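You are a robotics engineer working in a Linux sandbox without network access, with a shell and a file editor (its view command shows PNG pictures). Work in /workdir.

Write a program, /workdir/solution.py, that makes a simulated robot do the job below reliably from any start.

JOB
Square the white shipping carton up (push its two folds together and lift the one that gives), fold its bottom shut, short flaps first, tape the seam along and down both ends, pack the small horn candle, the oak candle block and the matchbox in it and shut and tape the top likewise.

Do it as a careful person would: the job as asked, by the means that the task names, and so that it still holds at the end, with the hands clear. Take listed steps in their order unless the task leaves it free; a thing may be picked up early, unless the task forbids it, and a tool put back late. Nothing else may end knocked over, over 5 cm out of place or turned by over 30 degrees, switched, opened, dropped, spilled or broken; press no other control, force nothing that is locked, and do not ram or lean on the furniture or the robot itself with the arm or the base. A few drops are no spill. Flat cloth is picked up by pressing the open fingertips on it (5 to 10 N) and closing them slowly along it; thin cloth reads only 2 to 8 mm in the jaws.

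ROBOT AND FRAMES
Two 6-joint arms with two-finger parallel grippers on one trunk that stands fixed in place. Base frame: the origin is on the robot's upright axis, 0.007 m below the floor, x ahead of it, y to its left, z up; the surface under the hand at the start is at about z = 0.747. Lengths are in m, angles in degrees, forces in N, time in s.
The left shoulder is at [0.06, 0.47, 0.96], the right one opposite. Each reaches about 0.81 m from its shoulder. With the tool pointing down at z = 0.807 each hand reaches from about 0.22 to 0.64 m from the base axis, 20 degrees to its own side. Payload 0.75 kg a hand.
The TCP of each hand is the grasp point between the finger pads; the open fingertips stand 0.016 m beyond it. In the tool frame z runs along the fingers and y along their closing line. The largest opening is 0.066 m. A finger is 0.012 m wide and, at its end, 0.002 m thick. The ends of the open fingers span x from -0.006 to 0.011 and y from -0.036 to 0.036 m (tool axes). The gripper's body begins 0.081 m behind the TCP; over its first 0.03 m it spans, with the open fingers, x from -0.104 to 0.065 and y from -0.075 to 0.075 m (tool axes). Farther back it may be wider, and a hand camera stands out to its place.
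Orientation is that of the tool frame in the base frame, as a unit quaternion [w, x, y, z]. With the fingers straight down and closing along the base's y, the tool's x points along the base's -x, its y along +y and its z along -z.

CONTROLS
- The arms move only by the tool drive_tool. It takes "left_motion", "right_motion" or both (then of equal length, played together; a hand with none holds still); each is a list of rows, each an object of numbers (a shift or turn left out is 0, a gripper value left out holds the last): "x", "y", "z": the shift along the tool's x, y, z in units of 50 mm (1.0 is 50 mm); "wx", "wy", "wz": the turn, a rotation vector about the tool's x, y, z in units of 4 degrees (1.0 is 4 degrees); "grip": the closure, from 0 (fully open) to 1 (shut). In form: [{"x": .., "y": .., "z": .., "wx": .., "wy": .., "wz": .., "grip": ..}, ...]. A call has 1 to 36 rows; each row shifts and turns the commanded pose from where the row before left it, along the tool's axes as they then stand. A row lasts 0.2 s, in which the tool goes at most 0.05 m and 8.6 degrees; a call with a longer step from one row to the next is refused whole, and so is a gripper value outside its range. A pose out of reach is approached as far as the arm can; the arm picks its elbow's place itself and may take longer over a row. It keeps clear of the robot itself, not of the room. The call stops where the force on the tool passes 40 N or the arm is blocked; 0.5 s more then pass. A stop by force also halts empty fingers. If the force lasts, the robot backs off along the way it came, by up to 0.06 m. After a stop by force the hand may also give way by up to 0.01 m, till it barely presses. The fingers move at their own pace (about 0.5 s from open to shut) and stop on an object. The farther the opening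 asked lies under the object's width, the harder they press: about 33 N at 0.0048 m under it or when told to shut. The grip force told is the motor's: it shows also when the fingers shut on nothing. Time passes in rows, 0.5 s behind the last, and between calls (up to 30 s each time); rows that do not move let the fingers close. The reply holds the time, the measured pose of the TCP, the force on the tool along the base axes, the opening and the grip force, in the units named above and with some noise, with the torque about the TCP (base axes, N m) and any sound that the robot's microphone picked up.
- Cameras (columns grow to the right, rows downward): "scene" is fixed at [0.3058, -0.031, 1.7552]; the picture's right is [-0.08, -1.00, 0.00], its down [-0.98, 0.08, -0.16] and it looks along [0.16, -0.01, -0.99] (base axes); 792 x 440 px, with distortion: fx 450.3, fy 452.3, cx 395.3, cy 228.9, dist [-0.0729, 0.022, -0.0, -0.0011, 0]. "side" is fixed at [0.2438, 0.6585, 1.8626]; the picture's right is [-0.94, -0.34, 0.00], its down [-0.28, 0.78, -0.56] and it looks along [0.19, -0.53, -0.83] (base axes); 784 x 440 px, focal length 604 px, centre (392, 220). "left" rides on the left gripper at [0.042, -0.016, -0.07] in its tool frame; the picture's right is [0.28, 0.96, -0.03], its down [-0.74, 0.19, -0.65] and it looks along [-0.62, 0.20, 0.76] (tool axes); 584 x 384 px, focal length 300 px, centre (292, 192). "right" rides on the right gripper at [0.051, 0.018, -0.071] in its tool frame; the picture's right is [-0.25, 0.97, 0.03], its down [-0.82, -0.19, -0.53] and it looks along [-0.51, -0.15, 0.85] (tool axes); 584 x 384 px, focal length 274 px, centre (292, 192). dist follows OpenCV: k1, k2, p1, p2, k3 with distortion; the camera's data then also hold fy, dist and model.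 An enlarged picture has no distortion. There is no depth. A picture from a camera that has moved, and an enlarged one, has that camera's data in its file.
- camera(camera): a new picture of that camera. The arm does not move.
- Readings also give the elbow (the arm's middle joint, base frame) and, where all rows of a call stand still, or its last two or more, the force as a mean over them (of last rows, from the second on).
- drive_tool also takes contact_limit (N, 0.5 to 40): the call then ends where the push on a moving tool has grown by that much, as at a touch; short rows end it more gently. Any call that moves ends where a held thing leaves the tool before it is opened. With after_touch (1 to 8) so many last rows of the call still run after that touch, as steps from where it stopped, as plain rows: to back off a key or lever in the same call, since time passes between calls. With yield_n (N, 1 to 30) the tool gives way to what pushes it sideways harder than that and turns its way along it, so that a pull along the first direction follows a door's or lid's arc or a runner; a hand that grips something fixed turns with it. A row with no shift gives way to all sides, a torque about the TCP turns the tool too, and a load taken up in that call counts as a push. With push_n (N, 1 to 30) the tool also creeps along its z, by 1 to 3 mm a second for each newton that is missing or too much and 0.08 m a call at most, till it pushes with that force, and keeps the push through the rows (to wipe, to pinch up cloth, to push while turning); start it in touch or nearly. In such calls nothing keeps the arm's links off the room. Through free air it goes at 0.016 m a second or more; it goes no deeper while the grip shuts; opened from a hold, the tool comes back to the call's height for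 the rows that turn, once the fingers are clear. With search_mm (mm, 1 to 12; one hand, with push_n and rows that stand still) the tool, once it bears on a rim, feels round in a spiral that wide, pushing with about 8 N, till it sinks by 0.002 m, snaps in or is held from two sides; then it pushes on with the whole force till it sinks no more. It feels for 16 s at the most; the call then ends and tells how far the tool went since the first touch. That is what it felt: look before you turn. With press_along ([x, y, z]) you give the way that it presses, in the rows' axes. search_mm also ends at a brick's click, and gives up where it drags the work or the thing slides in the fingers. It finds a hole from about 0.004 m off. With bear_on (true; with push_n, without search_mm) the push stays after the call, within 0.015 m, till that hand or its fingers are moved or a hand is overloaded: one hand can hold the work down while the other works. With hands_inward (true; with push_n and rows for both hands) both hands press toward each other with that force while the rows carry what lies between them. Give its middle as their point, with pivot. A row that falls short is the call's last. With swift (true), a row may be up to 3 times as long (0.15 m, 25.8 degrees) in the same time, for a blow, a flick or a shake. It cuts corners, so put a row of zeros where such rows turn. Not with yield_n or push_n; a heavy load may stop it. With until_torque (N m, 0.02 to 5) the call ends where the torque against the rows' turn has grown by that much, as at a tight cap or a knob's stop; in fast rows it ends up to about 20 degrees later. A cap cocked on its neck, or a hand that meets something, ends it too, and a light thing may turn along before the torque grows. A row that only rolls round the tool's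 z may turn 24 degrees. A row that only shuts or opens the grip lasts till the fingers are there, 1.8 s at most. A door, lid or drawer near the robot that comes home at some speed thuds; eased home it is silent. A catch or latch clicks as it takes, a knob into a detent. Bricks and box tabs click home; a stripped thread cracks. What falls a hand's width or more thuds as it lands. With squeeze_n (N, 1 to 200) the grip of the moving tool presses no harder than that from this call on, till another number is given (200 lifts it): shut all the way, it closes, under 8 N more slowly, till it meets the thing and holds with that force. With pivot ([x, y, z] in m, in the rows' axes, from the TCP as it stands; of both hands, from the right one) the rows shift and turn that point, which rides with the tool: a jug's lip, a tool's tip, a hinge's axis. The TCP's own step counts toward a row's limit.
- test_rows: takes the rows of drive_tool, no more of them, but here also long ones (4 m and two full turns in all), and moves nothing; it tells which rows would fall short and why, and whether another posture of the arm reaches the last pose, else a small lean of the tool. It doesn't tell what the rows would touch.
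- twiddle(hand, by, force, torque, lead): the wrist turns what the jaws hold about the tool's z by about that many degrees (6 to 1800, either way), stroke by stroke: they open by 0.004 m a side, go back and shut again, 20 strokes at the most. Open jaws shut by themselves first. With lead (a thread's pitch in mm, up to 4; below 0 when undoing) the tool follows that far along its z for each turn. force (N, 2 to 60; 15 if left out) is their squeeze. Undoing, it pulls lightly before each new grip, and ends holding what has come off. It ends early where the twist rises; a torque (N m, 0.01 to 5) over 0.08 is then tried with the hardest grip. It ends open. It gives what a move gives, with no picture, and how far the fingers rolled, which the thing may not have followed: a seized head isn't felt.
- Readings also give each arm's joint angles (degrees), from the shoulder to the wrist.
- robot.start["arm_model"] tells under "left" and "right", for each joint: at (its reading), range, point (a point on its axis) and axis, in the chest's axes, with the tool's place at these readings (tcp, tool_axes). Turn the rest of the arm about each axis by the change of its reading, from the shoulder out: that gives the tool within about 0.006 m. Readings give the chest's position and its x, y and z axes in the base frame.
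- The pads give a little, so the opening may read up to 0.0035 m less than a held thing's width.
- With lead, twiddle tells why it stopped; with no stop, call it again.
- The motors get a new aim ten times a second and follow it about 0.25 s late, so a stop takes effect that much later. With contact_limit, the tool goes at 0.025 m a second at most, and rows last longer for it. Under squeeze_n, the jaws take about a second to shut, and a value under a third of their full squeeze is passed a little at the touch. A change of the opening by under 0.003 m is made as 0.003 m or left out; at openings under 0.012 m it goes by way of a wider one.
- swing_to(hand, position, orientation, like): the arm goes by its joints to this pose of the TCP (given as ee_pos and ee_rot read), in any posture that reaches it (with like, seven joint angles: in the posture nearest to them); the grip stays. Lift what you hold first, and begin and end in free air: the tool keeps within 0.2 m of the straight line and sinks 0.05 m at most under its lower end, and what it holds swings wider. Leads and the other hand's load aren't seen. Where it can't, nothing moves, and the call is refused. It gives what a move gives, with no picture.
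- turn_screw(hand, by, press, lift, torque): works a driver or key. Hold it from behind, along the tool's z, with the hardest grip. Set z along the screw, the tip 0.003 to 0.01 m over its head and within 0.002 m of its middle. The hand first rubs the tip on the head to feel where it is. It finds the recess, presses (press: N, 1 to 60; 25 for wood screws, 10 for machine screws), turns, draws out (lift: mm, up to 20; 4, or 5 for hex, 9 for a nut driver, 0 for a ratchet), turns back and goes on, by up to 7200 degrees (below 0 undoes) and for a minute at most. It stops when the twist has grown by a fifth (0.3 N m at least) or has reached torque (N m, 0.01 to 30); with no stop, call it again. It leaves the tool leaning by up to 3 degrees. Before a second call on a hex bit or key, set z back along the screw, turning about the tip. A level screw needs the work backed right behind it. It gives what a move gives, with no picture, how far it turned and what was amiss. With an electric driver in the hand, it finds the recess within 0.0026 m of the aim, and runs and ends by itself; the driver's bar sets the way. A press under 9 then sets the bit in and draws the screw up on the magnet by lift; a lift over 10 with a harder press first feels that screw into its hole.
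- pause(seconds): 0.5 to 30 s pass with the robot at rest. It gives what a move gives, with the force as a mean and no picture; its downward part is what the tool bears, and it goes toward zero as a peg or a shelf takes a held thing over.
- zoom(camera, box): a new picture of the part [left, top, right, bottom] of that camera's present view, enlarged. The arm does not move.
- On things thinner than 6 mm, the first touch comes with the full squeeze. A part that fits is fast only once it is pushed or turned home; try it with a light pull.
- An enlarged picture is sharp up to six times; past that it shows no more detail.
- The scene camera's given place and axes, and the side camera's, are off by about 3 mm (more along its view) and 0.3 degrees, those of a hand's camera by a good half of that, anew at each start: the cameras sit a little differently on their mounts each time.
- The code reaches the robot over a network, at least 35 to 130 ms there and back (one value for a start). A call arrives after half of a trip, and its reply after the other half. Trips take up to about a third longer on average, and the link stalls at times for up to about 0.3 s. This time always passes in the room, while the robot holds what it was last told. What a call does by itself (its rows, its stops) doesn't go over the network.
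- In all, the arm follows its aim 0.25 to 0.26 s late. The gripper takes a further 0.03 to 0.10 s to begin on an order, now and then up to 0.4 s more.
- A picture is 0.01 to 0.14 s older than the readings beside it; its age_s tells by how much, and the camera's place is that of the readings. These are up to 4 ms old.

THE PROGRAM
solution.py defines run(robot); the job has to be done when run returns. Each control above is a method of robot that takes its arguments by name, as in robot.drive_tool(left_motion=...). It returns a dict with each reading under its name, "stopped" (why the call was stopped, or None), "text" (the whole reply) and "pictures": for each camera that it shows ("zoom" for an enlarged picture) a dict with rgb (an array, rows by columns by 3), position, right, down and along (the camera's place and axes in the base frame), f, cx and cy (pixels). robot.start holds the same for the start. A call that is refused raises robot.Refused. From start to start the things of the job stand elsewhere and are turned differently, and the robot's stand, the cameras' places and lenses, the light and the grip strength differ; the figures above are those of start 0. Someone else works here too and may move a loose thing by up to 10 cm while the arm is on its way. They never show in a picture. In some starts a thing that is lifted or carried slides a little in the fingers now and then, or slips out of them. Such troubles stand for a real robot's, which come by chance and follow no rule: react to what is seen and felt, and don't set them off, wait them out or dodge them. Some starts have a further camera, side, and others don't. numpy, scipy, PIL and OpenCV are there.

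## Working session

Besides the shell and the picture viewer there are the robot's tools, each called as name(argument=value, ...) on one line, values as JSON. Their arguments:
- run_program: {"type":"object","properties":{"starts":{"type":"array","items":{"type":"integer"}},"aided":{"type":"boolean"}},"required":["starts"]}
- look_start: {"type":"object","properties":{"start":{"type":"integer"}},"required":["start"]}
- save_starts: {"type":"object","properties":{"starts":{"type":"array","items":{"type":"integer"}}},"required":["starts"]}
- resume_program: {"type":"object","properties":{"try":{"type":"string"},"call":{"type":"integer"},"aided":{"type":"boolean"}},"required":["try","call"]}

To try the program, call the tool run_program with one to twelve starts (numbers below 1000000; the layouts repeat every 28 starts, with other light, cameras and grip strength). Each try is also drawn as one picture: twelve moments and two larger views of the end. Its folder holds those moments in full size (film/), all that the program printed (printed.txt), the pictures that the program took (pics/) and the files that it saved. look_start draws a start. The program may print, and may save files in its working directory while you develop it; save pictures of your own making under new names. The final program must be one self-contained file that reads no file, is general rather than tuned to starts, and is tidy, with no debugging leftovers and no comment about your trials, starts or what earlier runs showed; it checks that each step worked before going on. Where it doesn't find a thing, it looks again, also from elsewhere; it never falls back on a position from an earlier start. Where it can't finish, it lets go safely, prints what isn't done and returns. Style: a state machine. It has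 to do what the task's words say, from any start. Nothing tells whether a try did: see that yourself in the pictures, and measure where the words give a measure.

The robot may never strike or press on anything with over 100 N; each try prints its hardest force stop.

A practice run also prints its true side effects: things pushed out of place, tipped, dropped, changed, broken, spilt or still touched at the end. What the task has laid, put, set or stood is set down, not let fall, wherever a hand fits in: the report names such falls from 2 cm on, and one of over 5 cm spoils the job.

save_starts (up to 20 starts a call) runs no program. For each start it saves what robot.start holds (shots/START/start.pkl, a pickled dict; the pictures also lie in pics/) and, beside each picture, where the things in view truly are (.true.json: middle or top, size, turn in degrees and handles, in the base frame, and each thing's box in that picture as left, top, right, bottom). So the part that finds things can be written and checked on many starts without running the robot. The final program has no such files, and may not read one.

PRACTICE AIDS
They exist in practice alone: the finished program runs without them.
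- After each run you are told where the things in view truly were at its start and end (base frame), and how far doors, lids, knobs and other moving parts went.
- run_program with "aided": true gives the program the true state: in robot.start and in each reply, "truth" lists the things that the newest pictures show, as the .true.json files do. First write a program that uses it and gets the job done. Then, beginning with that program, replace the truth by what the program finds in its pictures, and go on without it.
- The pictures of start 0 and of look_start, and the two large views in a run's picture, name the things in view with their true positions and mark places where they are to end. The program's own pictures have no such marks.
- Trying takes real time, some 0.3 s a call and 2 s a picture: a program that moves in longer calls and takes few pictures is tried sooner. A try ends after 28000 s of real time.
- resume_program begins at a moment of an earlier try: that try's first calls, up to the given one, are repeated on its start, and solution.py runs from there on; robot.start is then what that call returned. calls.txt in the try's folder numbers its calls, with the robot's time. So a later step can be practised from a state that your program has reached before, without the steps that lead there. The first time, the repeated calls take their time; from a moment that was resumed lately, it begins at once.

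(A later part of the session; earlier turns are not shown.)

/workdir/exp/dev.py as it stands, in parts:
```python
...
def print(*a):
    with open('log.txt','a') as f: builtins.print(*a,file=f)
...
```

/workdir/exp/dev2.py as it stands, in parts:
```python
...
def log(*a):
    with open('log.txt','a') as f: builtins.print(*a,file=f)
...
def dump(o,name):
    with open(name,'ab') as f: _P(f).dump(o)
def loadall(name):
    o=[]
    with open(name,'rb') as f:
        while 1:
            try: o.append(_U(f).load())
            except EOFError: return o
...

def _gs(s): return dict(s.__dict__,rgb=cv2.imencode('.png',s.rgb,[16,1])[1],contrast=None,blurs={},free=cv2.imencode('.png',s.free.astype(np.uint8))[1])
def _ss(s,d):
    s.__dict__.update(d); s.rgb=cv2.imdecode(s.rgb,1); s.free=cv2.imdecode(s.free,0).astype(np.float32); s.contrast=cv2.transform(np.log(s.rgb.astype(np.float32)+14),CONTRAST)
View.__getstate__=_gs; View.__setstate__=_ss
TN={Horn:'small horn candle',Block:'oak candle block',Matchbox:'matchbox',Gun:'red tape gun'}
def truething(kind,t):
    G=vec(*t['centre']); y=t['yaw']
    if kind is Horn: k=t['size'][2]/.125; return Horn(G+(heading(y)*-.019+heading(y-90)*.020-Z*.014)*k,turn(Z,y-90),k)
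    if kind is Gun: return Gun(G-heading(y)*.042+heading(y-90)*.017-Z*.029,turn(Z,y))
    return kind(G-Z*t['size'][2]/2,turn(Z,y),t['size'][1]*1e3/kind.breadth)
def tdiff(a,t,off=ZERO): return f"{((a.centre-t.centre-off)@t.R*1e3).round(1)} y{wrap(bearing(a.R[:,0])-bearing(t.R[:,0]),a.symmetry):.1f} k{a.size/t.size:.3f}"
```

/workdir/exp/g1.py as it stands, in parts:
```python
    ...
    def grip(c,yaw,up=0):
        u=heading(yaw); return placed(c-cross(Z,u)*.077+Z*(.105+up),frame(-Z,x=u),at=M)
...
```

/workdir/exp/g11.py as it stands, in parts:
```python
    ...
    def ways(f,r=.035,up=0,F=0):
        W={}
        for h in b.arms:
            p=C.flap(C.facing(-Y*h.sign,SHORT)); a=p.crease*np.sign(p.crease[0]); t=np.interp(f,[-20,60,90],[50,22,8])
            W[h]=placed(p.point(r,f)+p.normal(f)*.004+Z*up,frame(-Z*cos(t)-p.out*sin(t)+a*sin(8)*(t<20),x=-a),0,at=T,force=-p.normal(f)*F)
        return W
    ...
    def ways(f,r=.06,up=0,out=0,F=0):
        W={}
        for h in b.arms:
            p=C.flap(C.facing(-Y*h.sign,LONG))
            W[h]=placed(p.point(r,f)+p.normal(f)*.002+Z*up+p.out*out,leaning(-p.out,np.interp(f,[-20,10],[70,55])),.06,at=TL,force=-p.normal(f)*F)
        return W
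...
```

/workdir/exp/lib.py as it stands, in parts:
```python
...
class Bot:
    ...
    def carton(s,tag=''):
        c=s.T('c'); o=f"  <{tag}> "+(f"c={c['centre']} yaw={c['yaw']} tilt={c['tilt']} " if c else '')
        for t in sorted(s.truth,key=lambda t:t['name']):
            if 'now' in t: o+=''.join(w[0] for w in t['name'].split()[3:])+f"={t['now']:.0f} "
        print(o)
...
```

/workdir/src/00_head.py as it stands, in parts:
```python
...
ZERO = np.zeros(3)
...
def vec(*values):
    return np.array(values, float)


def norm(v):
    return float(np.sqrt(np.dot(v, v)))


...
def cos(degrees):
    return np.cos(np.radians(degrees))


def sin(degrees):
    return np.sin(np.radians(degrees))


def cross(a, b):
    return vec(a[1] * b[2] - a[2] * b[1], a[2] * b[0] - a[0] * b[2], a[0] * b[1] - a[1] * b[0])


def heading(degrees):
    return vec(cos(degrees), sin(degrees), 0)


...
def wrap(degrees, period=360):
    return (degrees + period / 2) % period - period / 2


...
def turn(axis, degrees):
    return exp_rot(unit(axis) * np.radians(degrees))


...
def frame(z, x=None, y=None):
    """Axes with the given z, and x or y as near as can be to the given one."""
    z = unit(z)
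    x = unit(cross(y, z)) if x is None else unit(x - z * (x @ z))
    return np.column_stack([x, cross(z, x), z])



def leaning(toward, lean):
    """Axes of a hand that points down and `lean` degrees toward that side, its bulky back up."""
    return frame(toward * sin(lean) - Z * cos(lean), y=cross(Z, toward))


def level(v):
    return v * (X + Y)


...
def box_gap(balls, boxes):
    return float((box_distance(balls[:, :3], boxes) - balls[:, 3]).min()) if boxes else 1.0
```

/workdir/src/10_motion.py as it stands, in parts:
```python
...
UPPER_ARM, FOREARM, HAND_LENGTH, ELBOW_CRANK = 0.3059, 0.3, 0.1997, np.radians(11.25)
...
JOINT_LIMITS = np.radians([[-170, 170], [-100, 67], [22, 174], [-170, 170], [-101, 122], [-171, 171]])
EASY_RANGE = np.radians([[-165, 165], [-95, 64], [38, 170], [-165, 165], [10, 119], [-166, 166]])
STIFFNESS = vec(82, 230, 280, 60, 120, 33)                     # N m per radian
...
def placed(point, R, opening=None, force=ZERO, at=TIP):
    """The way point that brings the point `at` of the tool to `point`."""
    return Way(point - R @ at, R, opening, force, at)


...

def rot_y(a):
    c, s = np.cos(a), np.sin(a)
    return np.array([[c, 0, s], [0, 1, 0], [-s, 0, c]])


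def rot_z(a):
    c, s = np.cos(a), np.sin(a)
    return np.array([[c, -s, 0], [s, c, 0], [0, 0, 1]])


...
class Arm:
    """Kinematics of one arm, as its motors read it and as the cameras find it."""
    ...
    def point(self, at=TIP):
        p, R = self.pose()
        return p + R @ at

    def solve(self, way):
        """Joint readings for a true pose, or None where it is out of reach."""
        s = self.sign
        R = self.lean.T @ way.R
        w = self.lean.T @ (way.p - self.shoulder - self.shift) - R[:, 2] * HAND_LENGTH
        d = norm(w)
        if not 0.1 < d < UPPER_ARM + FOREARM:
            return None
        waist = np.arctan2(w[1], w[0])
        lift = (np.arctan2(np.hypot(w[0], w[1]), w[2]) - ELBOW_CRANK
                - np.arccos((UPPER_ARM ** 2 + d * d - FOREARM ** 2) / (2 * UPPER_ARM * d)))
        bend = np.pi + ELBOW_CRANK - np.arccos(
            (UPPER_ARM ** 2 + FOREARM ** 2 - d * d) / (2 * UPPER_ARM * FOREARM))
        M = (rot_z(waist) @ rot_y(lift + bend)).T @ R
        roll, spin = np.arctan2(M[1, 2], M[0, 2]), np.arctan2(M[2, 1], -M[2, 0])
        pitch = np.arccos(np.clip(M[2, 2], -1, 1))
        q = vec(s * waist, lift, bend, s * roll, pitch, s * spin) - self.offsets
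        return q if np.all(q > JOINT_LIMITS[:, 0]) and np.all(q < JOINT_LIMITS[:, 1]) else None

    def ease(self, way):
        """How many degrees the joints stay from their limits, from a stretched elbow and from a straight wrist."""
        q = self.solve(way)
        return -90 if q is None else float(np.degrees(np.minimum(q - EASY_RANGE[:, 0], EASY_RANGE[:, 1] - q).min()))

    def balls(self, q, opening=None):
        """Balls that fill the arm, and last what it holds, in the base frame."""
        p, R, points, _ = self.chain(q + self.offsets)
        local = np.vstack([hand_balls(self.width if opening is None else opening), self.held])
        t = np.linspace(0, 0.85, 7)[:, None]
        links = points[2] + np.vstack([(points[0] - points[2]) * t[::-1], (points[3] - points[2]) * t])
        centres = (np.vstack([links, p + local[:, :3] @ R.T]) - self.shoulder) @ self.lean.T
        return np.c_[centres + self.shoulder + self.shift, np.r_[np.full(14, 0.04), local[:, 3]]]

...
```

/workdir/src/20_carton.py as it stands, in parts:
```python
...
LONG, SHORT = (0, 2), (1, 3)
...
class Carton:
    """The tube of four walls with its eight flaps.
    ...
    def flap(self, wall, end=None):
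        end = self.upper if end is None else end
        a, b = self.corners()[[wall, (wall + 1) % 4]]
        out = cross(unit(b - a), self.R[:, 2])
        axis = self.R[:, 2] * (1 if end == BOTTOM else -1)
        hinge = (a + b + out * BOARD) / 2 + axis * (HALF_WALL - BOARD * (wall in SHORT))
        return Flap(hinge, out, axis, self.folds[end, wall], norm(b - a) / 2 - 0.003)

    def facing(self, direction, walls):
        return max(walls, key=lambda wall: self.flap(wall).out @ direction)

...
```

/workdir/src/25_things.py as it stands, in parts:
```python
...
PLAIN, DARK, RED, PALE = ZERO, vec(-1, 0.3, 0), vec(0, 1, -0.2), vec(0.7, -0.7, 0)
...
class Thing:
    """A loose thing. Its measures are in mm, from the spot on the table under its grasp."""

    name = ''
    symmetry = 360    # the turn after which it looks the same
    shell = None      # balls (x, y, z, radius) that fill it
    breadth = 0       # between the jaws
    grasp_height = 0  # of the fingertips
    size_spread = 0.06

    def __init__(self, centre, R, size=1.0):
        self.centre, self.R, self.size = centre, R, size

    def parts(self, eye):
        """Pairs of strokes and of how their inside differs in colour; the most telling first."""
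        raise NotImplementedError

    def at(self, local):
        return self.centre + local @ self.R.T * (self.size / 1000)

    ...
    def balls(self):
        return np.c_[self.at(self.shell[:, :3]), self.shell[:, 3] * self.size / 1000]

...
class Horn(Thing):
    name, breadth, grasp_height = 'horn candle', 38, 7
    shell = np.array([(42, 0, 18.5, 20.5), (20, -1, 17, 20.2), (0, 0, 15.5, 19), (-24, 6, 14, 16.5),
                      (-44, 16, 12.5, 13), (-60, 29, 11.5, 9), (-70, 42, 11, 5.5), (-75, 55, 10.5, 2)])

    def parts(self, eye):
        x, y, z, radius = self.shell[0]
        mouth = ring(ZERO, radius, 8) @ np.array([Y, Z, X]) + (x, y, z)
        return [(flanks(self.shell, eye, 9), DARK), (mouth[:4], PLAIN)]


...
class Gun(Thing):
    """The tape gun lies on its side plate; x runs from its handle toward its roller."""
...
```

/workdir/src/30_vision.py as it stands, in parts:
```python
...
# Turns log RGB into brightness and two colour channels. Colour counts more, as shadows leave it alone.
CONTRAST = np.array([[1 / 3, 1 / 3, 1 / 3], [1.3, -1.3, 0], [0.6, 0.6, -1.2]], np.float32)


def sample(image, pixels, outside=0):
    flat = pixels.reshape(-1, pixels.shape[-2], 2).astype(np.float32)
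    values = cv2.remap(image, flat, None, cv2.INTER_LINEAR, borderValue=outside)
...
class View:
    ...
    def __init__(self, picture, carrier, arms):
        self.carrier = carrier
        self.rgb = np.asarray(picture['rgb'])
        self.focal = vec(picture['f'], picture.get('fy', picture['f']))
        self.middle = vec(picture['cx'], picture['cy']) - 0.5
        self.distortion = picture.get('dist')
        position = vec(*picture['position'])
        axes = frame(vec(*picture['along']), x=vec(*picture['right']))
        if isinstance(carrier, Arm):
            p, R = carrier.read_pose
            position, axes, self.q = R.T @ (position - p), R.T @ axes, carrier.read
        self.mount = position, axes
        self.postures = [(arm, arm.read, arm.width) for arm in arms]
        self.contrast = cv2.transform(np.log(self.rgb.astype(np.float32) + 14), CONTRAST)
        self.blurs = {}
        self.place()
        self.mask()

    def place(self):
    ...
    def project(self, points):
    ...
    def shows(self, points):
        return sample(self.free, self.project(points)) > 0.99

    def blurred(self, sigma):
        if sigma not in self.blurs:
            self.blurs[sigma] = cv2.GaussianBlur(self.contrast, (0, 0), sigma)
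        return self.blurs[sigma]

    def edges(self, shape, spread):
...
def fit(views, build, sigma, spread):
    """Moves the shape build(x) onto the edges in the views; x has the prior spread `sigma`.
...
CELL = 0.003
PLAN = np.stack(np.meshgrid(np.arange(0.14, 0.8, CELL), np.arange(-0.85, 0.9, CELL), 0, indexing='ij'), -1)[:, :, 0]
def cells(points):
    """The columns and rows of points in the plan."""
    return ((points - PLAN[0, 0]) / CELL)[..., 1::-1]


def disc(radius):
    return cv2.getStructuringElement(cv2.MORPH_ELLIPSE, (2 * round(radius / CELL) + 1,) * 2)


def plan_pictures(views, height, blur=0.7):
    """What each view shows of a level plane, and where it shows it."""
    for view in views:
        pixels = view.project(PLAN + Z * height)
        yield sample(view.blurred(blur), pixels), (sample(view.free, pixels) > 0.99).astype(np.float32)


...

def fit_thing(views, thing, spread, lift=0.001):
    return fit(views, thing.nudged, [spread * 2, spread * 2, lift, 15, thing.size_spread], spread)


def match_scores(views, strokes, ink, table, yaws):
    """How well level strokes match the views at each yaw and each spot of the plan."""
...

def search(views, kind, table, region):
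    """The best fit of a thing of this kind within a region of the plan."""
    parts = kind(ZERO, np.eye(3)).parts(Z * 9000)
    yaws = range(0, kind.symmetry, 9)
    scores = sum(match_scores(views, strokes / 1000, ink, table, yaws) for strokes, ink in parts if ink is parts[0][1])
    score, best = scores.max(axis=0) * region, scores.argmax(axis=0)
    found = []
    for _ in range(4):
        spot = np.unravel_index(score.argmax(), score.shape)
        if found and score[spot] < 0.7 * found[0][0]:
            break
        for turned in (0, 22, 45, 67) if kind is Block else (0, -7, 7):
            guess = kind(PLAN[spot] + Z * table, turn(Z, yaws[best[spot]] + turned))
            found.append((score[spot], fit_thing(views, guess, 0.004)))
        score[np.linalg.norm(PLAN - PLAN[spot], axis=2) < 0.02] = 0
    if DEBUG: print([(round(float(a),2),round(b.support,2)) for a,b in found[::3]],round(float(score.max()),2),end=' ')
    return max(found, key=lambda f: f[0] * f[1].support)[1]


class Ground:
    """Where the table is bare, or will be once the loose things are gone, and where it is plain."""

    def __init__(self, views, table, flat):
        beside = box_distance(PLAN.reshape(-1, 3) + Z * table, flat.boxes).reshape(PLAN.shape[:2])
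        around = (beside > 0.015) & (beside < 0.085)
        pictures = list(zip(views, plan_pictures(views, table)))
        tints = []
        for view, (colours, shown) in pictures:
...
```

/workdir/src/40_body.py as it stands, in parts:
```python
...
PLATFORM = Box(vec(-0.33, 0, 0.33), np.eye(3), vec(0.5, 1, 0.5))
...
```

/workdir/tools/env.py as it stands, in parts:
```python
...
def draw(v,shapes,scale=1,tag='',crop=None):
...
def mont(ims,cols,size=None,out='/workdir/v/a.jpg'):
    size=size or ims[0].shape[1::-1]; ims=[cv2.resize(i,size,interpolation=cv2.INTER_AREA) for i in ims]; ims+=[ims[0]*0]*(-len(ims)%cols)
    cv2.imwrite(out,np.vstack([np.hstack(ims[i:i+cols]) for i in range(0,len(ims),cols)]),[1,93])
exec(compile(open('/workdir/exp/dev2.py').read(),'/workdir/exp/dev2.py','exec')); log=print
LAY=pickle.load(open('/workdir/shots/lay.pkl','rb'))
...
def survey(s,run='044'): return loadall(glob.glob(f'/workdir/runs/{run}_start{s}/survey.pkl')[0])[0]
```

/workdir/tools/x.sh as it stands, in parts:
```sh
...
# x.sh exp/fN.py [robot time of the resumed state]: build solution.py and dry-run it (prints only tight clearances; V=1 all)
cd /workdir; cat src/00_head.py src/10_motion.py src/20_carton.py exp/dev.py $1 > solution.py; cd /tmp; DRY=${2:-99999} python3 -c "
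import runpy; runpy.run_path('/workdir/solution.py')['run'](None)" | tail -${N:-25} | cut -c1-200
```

View /workdir/v/a.jpg

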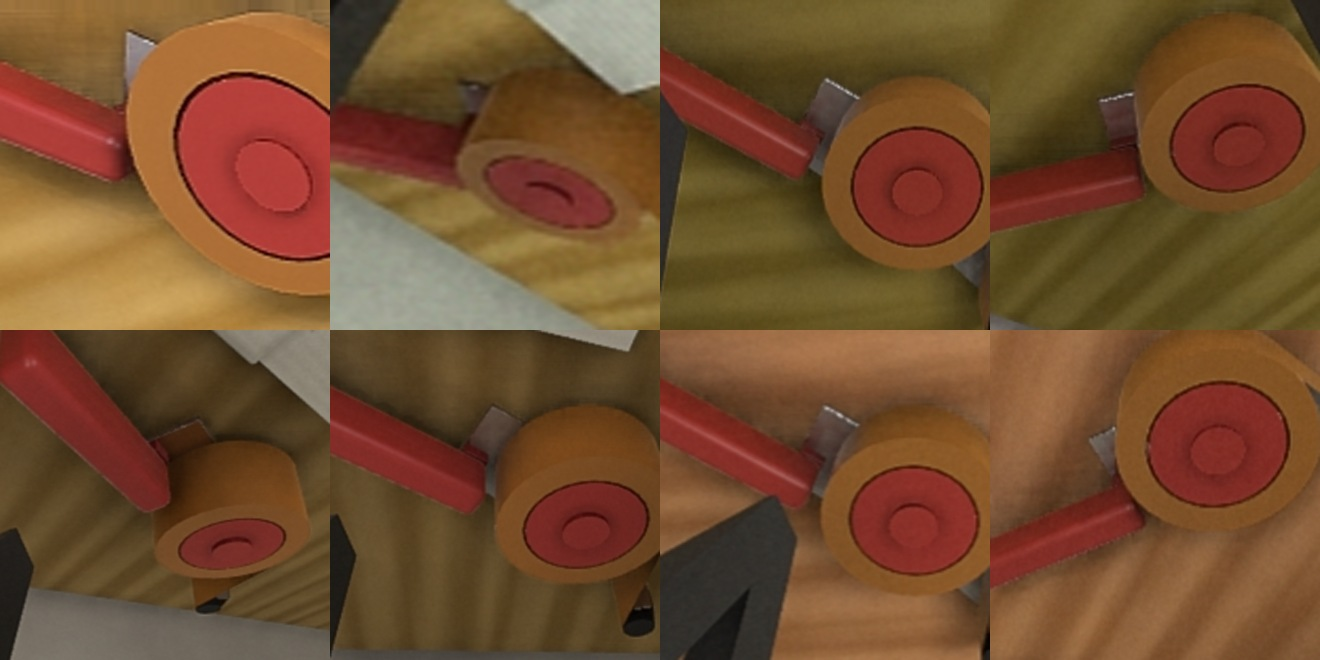

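```bash
cd /workdir
ls shots | wc -l; cat tools/layouts.py | head -20; cat > /tmp/t4.py <<'E'
exec(open('/workdir/tools/env.py').read()); A=Arm('right')
for s in range(28):
    g=LAY[s]['things'].get('red tape gun'); O,u,a=LAY[s]['flat']
    if not g: print(s,'none'); continue
    G=truething(Gun,g); w=placed(G.at(vec(10,0,11)),leaning(G.R[:,0],38)); q=A.solve(w)
    print(s,g['centre'][:2],g['yaw'],round(A.ease(w)),q is not None and np.degrees(q).round(), q is not None and round(box_gap(A.balls(q,.05)[7:],[PLATFORM]),3))
E
python3 /tmp/t4.py
```

```text
29
import sys; sys.path.insert(0,'/workdir/tools')
from rect import *
import glob,json,pickle
ims=[]; res=.0042; LAY={}
for s in range(28):
    st=pickle.load(open(f'shots/{s}/start.pkl','rb')); tr=[]
    for f in sorted(glob.glob(f'shots/{s}/pics/*.true.json')):
        for t in json.load(open(f))['things']:
            if not any(t['name']==k['name'] and t.get('centre')==k.get('centre') for k in tr): tr.append(t)
    O,u,a=trueflat(tr); LAY[s]=dict(flat=(O,u,a),things=tr)
    c=st['pictures']['scene']; c={k:(np.array(v) if isinstance(v,list) else v) for k,v in c.items()}
    im=rectify(c,A(0,0,O[2]),A(0,-1,0),A(-1,0,0),(-.6,.75),(-.78,-.14),res/2); im=cv2.resize(im,None,fx=.5,fy=.5,interpolation=cv2.INTER_AREA)
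    px=lambda p:(int((.6-p[1])/res),int((.78-p[0])/res))
    cv2.rectangle(im,px((.55,.1)),px((.27,-.25)),(0,255,0),1)
    cv2.putText(im,f"{s}{'s' if 'side' in st['pictures'] else ''} z{O[2]:.3f}",(2,148),0,.42,(0,255,255))
    ims.append(im)
pickle.dump(LAY,open('shots/lay.pkl','wb'))
ims+=[ims[0]*0]*2
cv2.imwrite('v/a.jpg',np.vstack([np.hstack(ims[i:i+5]) for i in range(0,30,5)]),[1,92])Traceback (most recent call last):
  File "/tmp/t4.py", line 3, in <module>
    g=LAY[s]['things'].get('red tape gun'); O,u,a=LAY[s]['flat']
      ^^^^^^^^^^^^^^^^^^^^
AttributeError: 'list' object has no attribute 'get'
```

```bash
cd /workdir && cat >> tools/env.py <<'E'
def truth0(s):
    T={t['name']:t for t in LAY[s%28]['things']}
    if os.path.exists('/workdir/shots/more.pkl'): T=dict(pickle.load(open('/workdir/shots/more.pkl','rb')).get(s%28,{}),**T)
    return T
E
cat > tools/more.py <<'E'
exec(open('/workdir/tools/env.py').read()); M=pickle.load(open('shots/more.pkl','rb')) if os.path.exists('shots/more.pkl') else {}
for f in glob.glob('runs/*/rec.pkl'):
    s=int(f.split('start')[1].split('/')[0])%28
    if all(n in truth0(s) for n in TN.values()): continue
    for n,k,r in loadall(f)[:70]:
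        for t in r.get('truth') or []: M.setdefault(s,{}).setdefault(t['name'],t)
for s in (2,17,19,26): M.setdefault(s,{}).update({t['name']:t for t in survey(s)[1].values()})
pickle.dump(M,open('shots/more.pkl','wb'))
E
python3 tools/more.py; sed -i "s/LAY\[s\]\['things'\]/truth0(s)/" /tmp/t4.py; python3 /tmp/t4.py
```

```text
0 none
1 [0.484, -0.416] -16.0 12 [  17.   24.  136. -125.   24.  154.] 0.14
2 [0.505, -0.299] -8.0 14 [  32.   30.  124. -101.   24.  136.] 0.155
3 [0.557, -0.511] -22.0 6 [   1.   29.  122. -118.   16.  137.] 0.211
4 [0.424, -0.555] -23.0 -90 False False
5 [0.42, -0.58] -36.0 -4 [  -7.   21.  148. -143.   29.  170.] 0.102
6 [0.413, -0.546] 55.0 27 [ -38.   30.  120.   56.   48. -139.] 0.136
7 [0.42, -0.44] -21.0 -1 [  20.   21.  149. -129.   31.  167.] 0.091
8 none
9 [0.433, -0.446] -27.0 2 [  20.   24.  145. -119.   31.  164.] 0.1
10 [0.496, -0.499] 17.0 13 [ -18.   26.  131.  115.   23. -146.] 0.161
11 [0.524, -0.424] 7.0 -90 False False
12 [0.415, -0.524] 44.0 22 [ -35.   28.  130.   73.   40. -144.] 0.126
13 [0.475, -0.538] 59.0 28 [ -32.   36.  106.   52.   52. -130.] 0.202
14 [0.433, -0.463] 49.0 22 [ -24.   28.  130.   78.   37. -144.] 0.151
15 [0.486, -0.542] 44.0 30 [ -31.   34.  114.   65.   42. -129.] 0.19
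16 none
17 [0.465, -0.411] -7.0 -1 [  14.   23.  142. -147.   25.  167.] 0.122
18 [0.467, -0.401] 52.0 24 [ -12.   30.  125.   81.   34. -138.] 0.188
19 [0.512, -0.495] 11.0 10 [ -14.   27.  130.  131.   20. -152.] 0.167
20 [0.37, -0.43] -37.0 -3 [ 36.  23. 150. -98.  37. 169.] 0.06
21 none
22 none
23 none
24 [0.574, -0.507] 46.0 24 [ -22.   40.   96.   57.   43. -111.] 0.256
25 none
26 [0.472, -0.463] -6.0 -90 False False
27 [0.366, -0.597] 32.0 19 [ -52.   24.  134.   70.   41. -147.] 0.073
```

```bash
cd /workdir && python3 - <<'E'
import re
p='src/10_motion.py'; s=open(p).read()
a=s.index("    def solve(self, way):"); b=s.index("    def balls(self, q")
s=s[:a]+'''    def postures(self, way):
        """The joint readings that give a true pose: with the wrist bent down, and with it bent up."""
        s = self.sign
        R = self.lean.T @ way.R
        w = self.lean.T @ (way.p - self.shoulder - self.shift) - R[:, 2] * HAND_LENGTH
        d = norm(w)
        if not 0.1 < d < UPPER_ARM + FOREARM:
            return []
        waist = np.arctan2(w[1], w[0])
        lift = (np.arctan2(np.hypot(w[0], w[1]), w[2]) - ELBOW_CRANK
                - np.arccos((UPPER_ARM ** 2 + d * d - FOREARM ** 2) / (2 * UPPER_ARM * d)))
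        bend = np.pi + ELBOW_CRANK - np.arccos(
            (UPPER_ARM ** 2 + FOREARM ** 2 - d * d) / (2 * UPPER_ARM * FOREARM))
        M = (rot_z(waist) @ rot_y(lift + bend)).T @ R
        pitch = np.arccos(np.clip(M[2, 2], -1, 1))
        both = [vec(s * waist, lift, bend, s * np.arctan2(k * M[1, 2], k * M[0, 2]), k * pitch,
                    s * np.arctan2(k * M[2, 1], -k * M[2, 0])) - self.offsets for k in (1, -1)]
        return [q for q in both if np.all(q > JOINT_LIMITS[:, 0]) and np.all(q < JOINT_LIMITS[:, 1])]

    def solve(self, way, near):
        return min(self.postures(way), key=lambda q: abs(q[3] - near[3]), default=None)

    def plan(self, ways):
        """The easiest postures for a run of way points, and their ease."""
        plans = [(-90, [])]
        for q in self.postures(ways[0]):
            path = [q]
            for way in ways[1:]:
                q = self.solve(way, q)
                if q is None or abs(q[3] - path[-1][3]) > 1.6:
                    break
                path.append(q)
            else:
                plans.append((min(map(ease, path)), path))
        return max(plans, key=lambda plan: plan[0])

'''+s[b:]
s=s.replace('''EASY_RANGE = np.radians([[-165, 165], [-95, 64], [38, 170], [-165, 165], [10, 119], [-166, 166]])''','''EASY_RANGE = np.radians([[-165, 165], [-95, 64], [38, 170], [-165, 165], [-98, 119], [-166, 166]])''')
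s=s.replace('''def rot_y(a):''','''def ease(q):
    """How many degrees the joints stay from their limits, from a stretched elbow and from a straight wrist."""
    return float(np.degrees(min(np.minimum(q - EASY_RANGE[:, 0], EASY_RANGE[:, 1] - q).min(), abs(q[4]) - 0.17)))


def rot_y(a):''')
open(p,'w').write(s)
E
cat > /tmp/t4.py <<'E'
exec(open('/workdir/tools/env.py').read()); A=Arm('right'); L=Arm('left'); TB=.735
for t,h in((33,3),(38,11)):
  w0=placed(vec(.010,0,h/1e3),leaning(X,t)); grip=Gun(w0.R.T@-w0.p,w0.R.T); A.held=grip.balls
  for yaw in(-10,-20,-30,-40):
    o=[]
    for cx,cy in[(.38,-.08),(.38,-.14),(.42,-.08),(.42,-.14),(.42,-.2),(.46,-.14),(.46,-.2)]:
        u=heading(yaw); a=cross(Z,u); r=[]
        for H in(.179,.107):
            top=vec(cx,cy,TB+H)
            W=[placed(top+(u*x+Z*z)/1e3,frame(-a,x=-Z*cos(th)-u*sin(th))@grip.R.T,at=grip.at(Gun.roller+Z*29)) for x,z,th in[(140,-60,5),(128,-6,5),(126,24,0),(101,12,-10),(0,12,-10),(-101,19,-15),(-122,16,-35),(-132,-8,-50),(-126,-55,-50),(-186,-53,-10)]]
            e,Q=A.plan(W)
            r.append((e,min(np.degrees(q[2]) for q in Q),min(box_gap(A.balls(q,.02)[7:],[PLATFORM]) for q in Q)*1e3) if Q else (-90,0,0))
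        C=Carton(vec(cx,cy,TB+.127),turn(Z,yaw),90); el=[]
        for arm in(L,A):
            p=C.flap(C.facing(-a*arm.sign,LONG)); el.append(arm.plan([placed(p.point(.06,f),leaning(-p.out,55)) for f in(-20,0,45,90)])[0])
        o.append('%3d/%3d/%3d %3d %3d'%(*np.min(r,axis=0),*el))
    print(t,yaw,' | '.join(o))
E
python3 /tmp/t4.py
```

```text
33 -10 -90/  0/  0  26  25 |  -1/ 61/ -2  17  31 | -13/ 24/ 37  20  28 | -90/  0/  0   5  34 |  -4/ 49/ 37 -90  40 | -90/  0/  0 -90  36 | -90/  0/  0 -90  42
33 -20 -90/  0/  0  20  14 |  -1/ 75/  4   4  21 |  -3/ 54/ 44  12  17 | -90/  0/  0 -90  24 |  -2/ 66/ 44 -90  31 |  -3/ 42/ 58 -90  26 |  -1/ 48/ 58 -90  32
33 -30   0/ 81/ 16   9   2 |   3/ 87/ 16 -90  10 |   0/ 70/ 56 -90   6 | -90/  0/  0 -90  13 | -90/  0/  0 -90  21 | -90/  0/  0 -90  15 |  -2/ 66/ 58 -90  22
33 -40  -1/ 77/ 34 -90  -8 | -90/  0/  0 -90  -3 | -90/  0/  0 -90  -6 |   0/ 87/ 57 -90   0 |   2/ 90/ 57 -90   9 |   2/ 76/ 58 -90   4 |  -3/ 79/ 58 -90  12
38 -10 -90/  0/ -2  26  25 |  -5/ 57/ -2  17  31 | -90/  0/  0  20  28 | -90/  0/  0   5  34 |  -2/ 44/ 37 -90  40 | -90/  0/  0 -90  36 | -90/  0/  0 -90  42
38 -20 -90/  0/  0  20  14 | -90/  0/  0   4  21 |  -3/ 49/ 44  12  17 | -90/  0/  0 -90  24 | -90/  0/  0 -90  31 | -90/  0/  0 -90  26 |  -4/ 43/ 63 -90  32
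38 -30   3/ 78/ 16   9   2 |   0/ 84/ 16 -90  10 |  -3/ 66/ 56 -90   6 | -90/  0/  0 -90  13 | -90/  0/  0 -90  21 | -90/  0/  0 -90  15 | -90/  0/  0 -90  22
38 -40  -4/ 72/ 34 -90  -8 | -90/  0/  0 -90  -3 | -90/  0/  0 -90  -6 |  -2/ 84/ 63 -90   0 |   4/ 87/ 63 -90   9 |   2/ 73/ 63 -90   4 | -90/  0/  0 -90  12
```

```bash
cd /workdir && cat > /tmp/t4.py <<'E'
exec(open('/workdir/tools/env.py').read()); A=Arm('right'); L=Arm('left'); TB=.74
P=[(140,-60,5),(128,-6,5),(126,24,0),(101,12,-10),(50,12,-10),(0,12,-10),(-50,12,-10),(-101,19,-15),(-122,16,-35),(-132,-8,-50),(-126,-55,-50),(-186,-53,-10)]
def go(t,h,yaw,cx,cy,H):
    w0=placed(vec(.010,0,h/1e3),leaning(X,t)); grip=Gun(w0.R.T@-w0.p,w0.R.T); A.held=grip.balls
    u=heading(yaw); a=cross(Z,u); top=vec(cx,cy,TB+H)
    return [placed(top+(u*x+Z*z)/1e3,frame(-a,x=-Z*cos(th)-u*sin(th))@grip.R.T,at=grip.at(Gun.roller+Z*29)) for x,z,th in P]
for p,w,w2 in zip(P,go(35,6,-20,.42,-.08,.107),go(35,6,-20,.42,-.08,.179)): print(p,[np.degrees(q).round() for q in A.postures(w)][:1],[np.degrees(q).round() for q in A.postures(w2)][:1])
for yaw in(-20,-30,-40,-50,-60):
    for cx in(.36,.40,.44,.48):
        print(yaw,cx,[[round(A.plan(go(35,6,yaw,cx,cy,H))[0]) for H in(.179,.107)] for cy in(.04,0,-.04,-.08,-.12,-.2)])
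E
python3 /tmp/t4.py
```

```text
(140, -60, 5) [array([ 20.,  38.,  66.,  57.,  52., 104.])] [array([ 20.,  36.,  57.,  51.,  59., 116.])]
(128, -6, 5) [array([ 20.,  34.,  64.,  53.,  55., 112.])] [array([ 20.,  33.,  51.,  47.,  64., 124.])]
(126, 24, 0) [array([ 23.,  28.,  67.,  49.,  53., 113.])] [array([ 23.,  29.,  53.,  43.,  62., 125.])]
(101, 12, -10) [array([ 29.,  18.,  86.,  50.,  37., 103.])] [array([ 29.,  16.,  75.,  39.,  46., 117.])]
(50, 12, -10) [array([ 35.,  12.,  94.,  49.,  31., 106.])] [array([ 35.,   9.,  84.,  37.,  40., 121.])]
(0, 12, -10) [array([ 41.,   7., 101.,  46.,  25., 111.])] [array([ 41.,   4.,  91.,  32.,  36., 128.])]
(-50, 12, -10) [array([ 48.,   3., 106.,  39.,  20., 122.])] [array([ 48.,   0.,  96.,  24.,  31., 138.])]
(-101, 19, -15) [array([ 60.,  -1., 110.,  -2.,  14., 163.])] [array([ 60.,  -4., 100.,  -1.,  27., 163.])]
(-122, 16, -35) [array([  80.,    2.,  115.,  -80.,   29., -126.])] [array([  80.,   -3.,  105.,  -59.,   34., -151.])]
(-132, -8, -50) [array([  91.,   12.,  116.,  -97.,   46., -112.])] [array([  92.,    5.,  110.,  -84.,   46., -131.])]
(-126, -55, -50) [array([  91.,   18.,  119., -106.,   47., -101.])] [array([  91.,    9.,  115.,  -93.,   45., -119.])]
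(-186, -53, -10) [array([  70.,    4.,  119.,  -79.,    6., -110.])] [array([  70.,   -2.,  111.,  -22.,   16., -167.])]
-20 0.36 [[-90, -90], [-90, 0], [-90, 5], [-90, 4], [-90, -4], [8, 0]]
-20 0.4 [[-90, -4], [-90, -90], [-90, -90], [-3, -90], [3, -3], [-90, -8]]
-20 0.44 [[-90, -90], [-90, -90], [-90, -3], [-90, -6], [-90, -9], [2, -3]]
-20 0.48 [[-90, -90], [-90, -90], [-90, -90], [-90, -7], [-90, -5], [-90, 2]]
-30 0.36 [[-90, -90], [-90, -90], [-90, -90], [-90, 1], [-90, -90], [-1, 5]]
-30 0.4 [[-90, -90], [-90, -90], [-90, -90], [-90, -90], [-1, 4], [-90, -4]]
-30 0.44 [[-90, -90], [-90, -90], [-5, -4], [-90, 6], [-90, 0], [4, -2]]
-30 0.48 [[-90, -90], [-90, -2], [-90, -4], [-90, -90], [-3, -90], [-90, -8]]
-40 0.36 [[-90, -90], [-90, -90], [-90, -90], [-90, -90], [-90, -3], [-90, 3]]
-40 0.4 [[-90, -90], [-90, -90], [-90, -90], [-90, -4], [-90, -90], [-90, -90]]
-40 0.44 [[-90, -90], [-90, -90], [-90, -4], [-90, -90], [-90, 0], [0, 3]]
-40 0.48 [[-90, -90], [-90, -90], [-90, -90], [-90, -90], [-90, -90], [-90, 4]]
-50 0.36 [[-90, -90], [-90, -90], [-90, -5], [-3, 6], [-90, -3], [-90, -90]]
-50 0.4 [[-90, -90], [-90, -90], [-90, -4], [-90, -2], [-5, -90], [-90, 3]]
-50 0.44 [[-90, -90], [-90, -90], [-90, -6], [-90, -90], [-90, -90], [-90, -90]]
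-50 0.48 [[-90, -90], [-90, -90], [-90, -90], [-90, -90], [-90, -90], [-90, 0]]
-60 0.36 [[-90, -90], [-90, -90], [-90, -90], [-90, -90], [-90, -90], [-90, 2]]
-60 0.4 [[-90, -90], [-90, -90], [-90, -90], [-90, -90], [-5, 2], [-90, -90]]
-60 0.44 [[-90, -90], [-90, -90], [-90, -90], [-90, -90], [-2, 5], [-90, -1]]
-60 0.48 [[-90, -90], [-90, -90], [-90, -90], [-90, -90], [-90, 2], [-90, -5]]
```

```bash
cd /workdir
python3 - <<'E'
p='src/30_vision.py'; s=open(p).read()
s=s.replace('''        self.contrast = cv2.transform(np.log(self.rgb.astype(np.float32) + 14), CONTRAST)
        self.blurs = {}
''','')
s=s.replace('''    def blurred(self, sigma):
        if sigma not in self.blurs:
            self.blurs[sigma] = cv2.GaussianBlur(self.contrast, (0, 0), sigma)
        return self.blurs[sigma]
''','''    @lru_cache(maxsize=28)
    def blurred(self, sigma):
        return cv2.GaussianBlur(cv2.transform(cv2.LUT(self.rgb, LOGARITHM), CONTRAST), (0, 0), sigma)
''')
s=s.replace('''np.float32)


def sample''','''np.float32)
LOGARITHM = np.log(np.arange(256, dtype=np.float32) + 14)


def sample''',1)
s=s.replace("self.rgb = np.asarray(picture['rgb'])","self.rgb = np.ascontiguousarray(picture['rgb'], np.uint8)")
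s=s.replace("DEBUG=0\n","").replace("DEBUG=0","")
s='\n'.join(l for l in s.split('\n') if 'DEBUG' not in l)
open(p,'w').write(s)
p='exp/dev2.py'; s=open(p).read()
s=s.replace("contrast=None,blurs={},","").replace("; s.contrast=cv2.transform(np.log(s.rgb.astype(np.float32)+14),CONTRAST)","")
open(p,'w').write(s)
E
cat >> tools/env.py <<'E'
SURV=[('044',s) for s in (2,5,12,13,14,17,19,26)]+[('045',s) for s in (40,41,42,33)]
def offset(b,s): return level(b.carton.centre-LAY[s%28]['flat'][0]-.185*LAY[s%28]['flat'][1])
E
cat > /tmp/t4.py <<'E'
exec(open('/workdir/tools/env.py').read()); ims=[]
for r,s in SURV:
    b,T=survey(s,r); H=truething(Horn,T[TN[Horn]]); c=H.centre+offset(b,s)
    g1,g2=np.meshgrid(np.arange(-.12,.12,.002),np.arange(-.12,.12,.002)); P=c+Z*.014-g1[...,None]*Y-g2[...,None]*X; A=[]
    for v in b.survey:
        v.place(); px=v.project(P); A.append(np.where(sample(v.free,px)[...,None]>.99,sample(v.rgb,px),np.nan))
    m=np.nanmean(A,axis=0); ims.append(np.nan_to_num(m).astype(np.uint8)[...,::-1].copy()); cv2.putText(ims[-1],f"{s}:{int(np.isfinite(np.array(A)[:,60,60,0]).sum())}",(2,10),0,.35,(0,255,255))
mont(ims,6,(220,220))
E
python3 /tmp/t4.py 2>&1 | grep -v -i warn
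```

```text
(no output)
```

View /workdir/v/a.jpg

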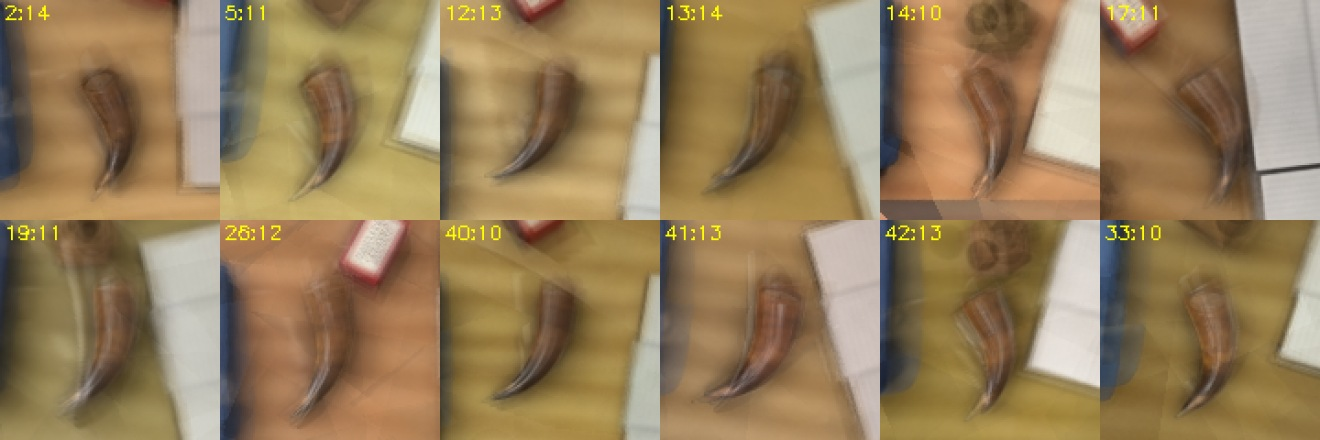

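```bash
cd /workdir && python3 - <<'E'
p='src/30_vision.py'; s=open(p).read()
a=s.index("def search(views"); b=s.index("class Ground")
s=s[:a]+'''def shade_scores(views, balls, table, yaws):
    """How well a dark, round body matches the views at each yaw and each spot of the plan."""
    total, weight = 0, 0.5
    for colours, shown in plan_pictures(views, table + balls[:, 2].mean()):
        light = np.where(shown > 0, -colours @ DARK, 0).astype(np.float32)
        total = total + shown * np.minimum(cv2.morphologyEx(light, cv2.MORPH_BLACKHAT, disc(0.033)), 0.8)
        weight = weight + shown
    offsets = np.stack(np.mgrid[-42:43, -42:43], -1).reshape(-1, 2) * CELL
    spine = CubicSpline(np.linspace(0, 1, len(balls)), balls)(np.linspace(0.06, 1, 30))
    scores = []
    for yaw in yaws:
        beyond = (cdist(offsets @ turn(Z, yaw)[:2, :2], spine[:, :2]) - spine[:, 3]).min(axis=1).reshape(85, 85)
        inside, around = beyond < 0, (beyond > 0.003) & (beyond < 0.02)
        scores.append(cv2.filter2D(total / weight, -1, inside / inside.sum() - around / around.sum()))
    return np.array(scores)


def search(views, kind, table, region):
    """The best fit of a thing of this kind within a region of the plan."""
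    model = kind(ZERO, np.eye(3))
    yaws = range(0, kind.symmetry, 9)
    if kind is Horn:
        scores = shade_scores(views, model.balls, table, yaws)
    else:
        parts = model.parts(Z * 9000)
        scores = sum(match_scores(views, strokes / 1000, ink, table, yaws) for strokes, ink in parts if ink is parts[0][1])
    score, best = scores.max(axis=0) * region, scores.argmax(axis=0)
    found = []
    for _ in range(4):
        spot = np.unravel_index(score.argmax(), score.shape)
        if found and score[spot] < 0.7 * found[0][0]:
            break
        for turned in (0, 22, 45, 67) if kind is Block else (0, -7, 7):
            guess = kind(PLAN[spot] + Z * table, turn(Z, yaws[best[spot]] + turned))
            found.append((score[spot], fit_thing(views, guess, 0.004)))
        score[np.linalg.norm(PLAN - PLAN[spot], axis=2) < 0.02] = 0
    return max(found, key=lambda f: f[0] * f[1].support)[1]


'''+s[b:]
open(p,'w').write(s)
E
cat > /tmp/t2.py <<'E'
exec(open('/workdir/tools/env.py').read()); ims=[]
import resource
for r,s in SURV:
    b,T=survey(s,r); t=time.time(); G=Ground(b.survey,b.table,b.carton); F=[]; o=[]
    for kind in (Gun,Matchbox,Block,Horn):
        reg=G.room>-.04
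        for k in F: reg&=cdist(PLAN.reshape(-1,3),level(k.balls[:,:3])).min(1).reshape(reg.shape)>.03
        f=search(b.survey,kind,b.table,reg); F.append(f.shape); tt=truething(kind,T[TN[kind]])
        o.append(f"{tdiff(f.shape,tt,offset(b,s))} {f.support:.2f}" if kind is Horn else f"{norm(f.shape.centre-tt.centre-offset(b,s))*1e3:.1f}")
    print(s,*o,round(time.time()-t,1),resource.getrusage(0).ru_maxrss//1024)
E
python3 /tmp/t2.py
```

```text
2 1.6 2.0 2.0 [-0.7 -3.4 -0.6] y-1.6 k1.011 0.52 10.8 327
5 1.0 2.2 2.1 [ 2.5 -3.9  2.7] y1.8 k0.958 0.62 9.6 449
12 2.4 2.5 1.0 [-1.  -5.   1.4] y-2.1 k0.994 0.48 10.5 461
13 3.6 1.1 2.3 [ 206.1 -211.1    0.1] y-60.9 k0.850 0.31 10.7 471
14 2.0 1.3 1.0 [-0.3 -2.7 -0.5] y1.1 k0.982 0.54 10.6 483
17 2.2 4.9 1.5 [-64.   18.7   0.5] y157.7 k0.886 0.29 8.1 483
19 3.0 1.9 1.0 [268.4 135.6  -0.4] y-18.7 k0.955 0.26 10.6 483
26 1.6 0.5 2.8 [196.2 190.2  -1.9] y-85.2 k0.887 0.36 10.6 483
40 1.7 2.3 1.3 [-0.2 -3.   2.1] y1.4 k0.978 0.59 10.5 483
41 3.1 1.1 1.5 [-208.8 -561.7    0.1] y97.1 k0.930 0.14 10.5 483
42 4.0 3.3 1.8 [-28.2 -11.5   1.5] y-25.3 k1.002 0.25 8.2 483
33 2.9 4.1 3.1 [299.9  26.8   2.5] y-40.5 k0.919 0.26 10.7 483
```

```bash
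cd /workdir && cat > /tmp/t4.py <<'E'
exec(open('/workdir/tools/env.py').read()); ims=[]
for r,s in SURV:
    if s not in(13,17,19,26,41,33): continue
    b,T=survey(s,r); H=truething(Horn,T[TN[Horn]]); G=Ground(b.survey,b.table,b.carton)
    total, weight = 0, 0.5
    for colours, shown in plan_pictures(b.survey, b.table + .014):
        light = np.where(shown > 0, -colours @ DARK, 0).astype(np.float32)
        total = total + shown * np.minimum(cv2.morphologyEx(light, cv2.MORPH_BLACKHAT, disc(0.033)), 0.8); weight = weight + shown
    g=(total/weight*315).astype(np.uint8); im=np.dstack([g,g,np.where(G.room>-.04,g,90).astype(np.uint8)]); cv2.circle(im,cells(H.centre).astype(int).tolist(),2,(0,255,0))
    ims.append(im[::-1,400:60:-1].copy())
mont(ims,3)
E
python3 /tmp/t4.py
```

```text
(no output)
```

View /workdir/v/a.jpg

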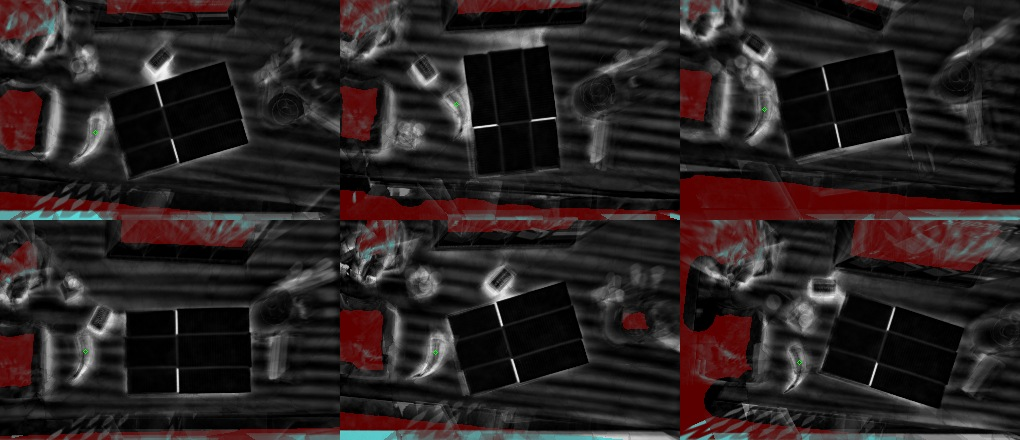

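```bash
cd /workdir && python3 - <<'E'
p='src/30_vision.py'; s=open(p).read()
a=s.index("def search(views"); b=s.index("class Ground")
s=s[:a]+'''def search(views, kind, table, region):
    """The best fit of a thing of this kind within a region of the plan."""
    model = kind(ZERO, np.eye(3))
    yaws = np.arange(0, kind.symmetry, 9)
    parts = model.parts(Z * 9000)
    scores = sum(match_scores(views, strokes / 1000, ink, table, yaws) for strokes, ink in parts if ink is parts[0][1])
    if kind is Horn:
        scores += shade_scores(views, model.balls, table, yaws)
    scores *= region
    found = []
    while len(found) < 36 and not any(f.support > kind.sure for f in found):
        best, *spot = np.unravel_index(scores.argmax(), scores.shape)
        centre = PLAN[tuple(spot)]
        found += [fit_thing(views, kind(centre + Z * table, turn(Z, yaws[best] + turned)), 0.004)
                  for turned in ((0, 22, 45, 67) if kind is Block else (0, -7, 7))]
        scores[(np.abs(wrap(yaws - yaws[best], kind.symmetry)) < 46)[:, None, None]
               & (np.linalg.norm(PLAN - centre, axis=2) < 0.015)] = 0
    print(len(found),end=' ')
    return max(found, key=lambda f: f.support)


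'''+s[b:]
s=s.replace('''        total = total + shown * np.minimum(cv2.morphologyEx(light, cv2.MORPH_BLACKHAT, disc(0.033)), 0.8)
''','''        shade = np.minimum(cv2.morphologyEx(light, cv2.MORPH_BLACKHAT, disc(0.027)), 0.6)
        total = total + shown * shade * (colours[..., 2] > -0.15)
''')
s=s.replace('''def fit_thing(views, thing, spread, lift=0.001):
    return fit(views,''','''def fit_thing(views, thing, spread, lift=0.001):
    views = [view for view in views if view.shows(thing.balls[None, :, :3]).any()] or views[:1]
    return fit(views,''')
open(p,'w').write(s)
p='src/25_things.py'; s=open(p).read()
s=s.replace("    size_spread = 0.06\n","    size_spread = 0.06\n    sure = 0.58       # the support with which it counts as seen\n")
s=s.replace("name, breadth, grasp_height = 'horn candle', 38, 7","name, breadth, grasp_height, sure = 'horn candle', 38, 7, 0.46")
open(p,'w').write(s)
E
sed -i 's/reg=G.room>-.04/reg=G.room>(-.04 if kind is Gun else -.01)/' /tmp/t2.py; python3 /tmp/t2.py
```

```text
3 3 4 3 2 1.6 2.0 2.0 [-0.3 -2.8 -0.1] y-0.7 k1.002 0.52 5.5 327
3 3 4 3 5 0.9 2.2 2.1 [-14.6   0.1   1.3] y-9.8 k0.907 0.48 5.3 449
3 3 4 3 12 2.4 2.5 1.0 [ 0.5 -2.9  3.4] y1.8 k0.961 0.60 5.3 451
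3 3 4 36 13 3.6 1.1 2.3 [-5.9 -3.3  1.7] y-3.6 k0.917 0.42 10.7 478
3 3 4 6 14 2.0 1.3 1.0 [ 0.2 -2.3  1.1] y1.7 k0.968 0.56 6.0 478
3 3 4 36 17 2.2 4.9 1.5 [-54.4  14.2  -0.2] y153.1 k0.891 0.30 12.4 478
3 3 4 36 19 3.0 1.9 1.0 [234.4 179.5  -0.3] y-76.0 k0.925 0.32 11.8 480
3 3 4 24 26 1.5 0.5 2.8 [-0.1 -3.3 -0.7] y0.3 k1.003 0.47 8.7 480
3 3 4 3 40 1.7 2.3 1.3 [-0.2 -3.   2.5] y1.4 k0.976 0.61 5.1 480
3 3 4 15 41 3.1 1.1 1.5 [-14.5  -0.5   0. ] y-7.3 k0.893 0.49 7.3 480
3 3 4 36 42 4.0 3.3 1.8 [ 106.1 -242.9    2.5] y65.8 k1.077 0.28 10.5 480
3 3 4 6 33 2.9 4.1 3.1 [-16.5   0.6   2. ] y-10.7 k0.929 0.47 5.4 483
```

```bash
cd /workdir && cat > /tmp/t4.py <<'E'
exec(open('/workdir/tools/env.py').read()); ims=[]
for r,s in SURV:
    if s not in(13,17,19,42): continue
    b,T=survey(s,r); H=truething(Horn,T[TN[Horn]]); H.centre+=offset(b,s); f=fit_thing(b.survey,H,.003); print(s,tdiff(f.shape,H),f.support)
    V=sorted([v for v in b.survey if v.shows(H.balls[None,:,:3]).all()],key=lambda v:norm(v.place()-H.centre)/v.focal[0])
    for v in V[:5]:
        k=1100*norm(v.eye-H.centre)/v.focal[0]; ims.append(draw(v,[f.shape],k,str(s),240))
mont(ims,5)
E
python3 /tmp/t4.py
```

```text
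13 [ 1.5 -2.4  1.1] y0.4 k0.986 0.48006532582154426
17 [-3.6  0.7 -0.4] y-1.9 k1.047 0.47435187035933735
19 [ 1.1 -3.1 -0.2] y2.9 k0.978 0.44772755242944984
42 [-1.3 -1.   0.9] y0.8 k1.012 0.5072932883737382
```

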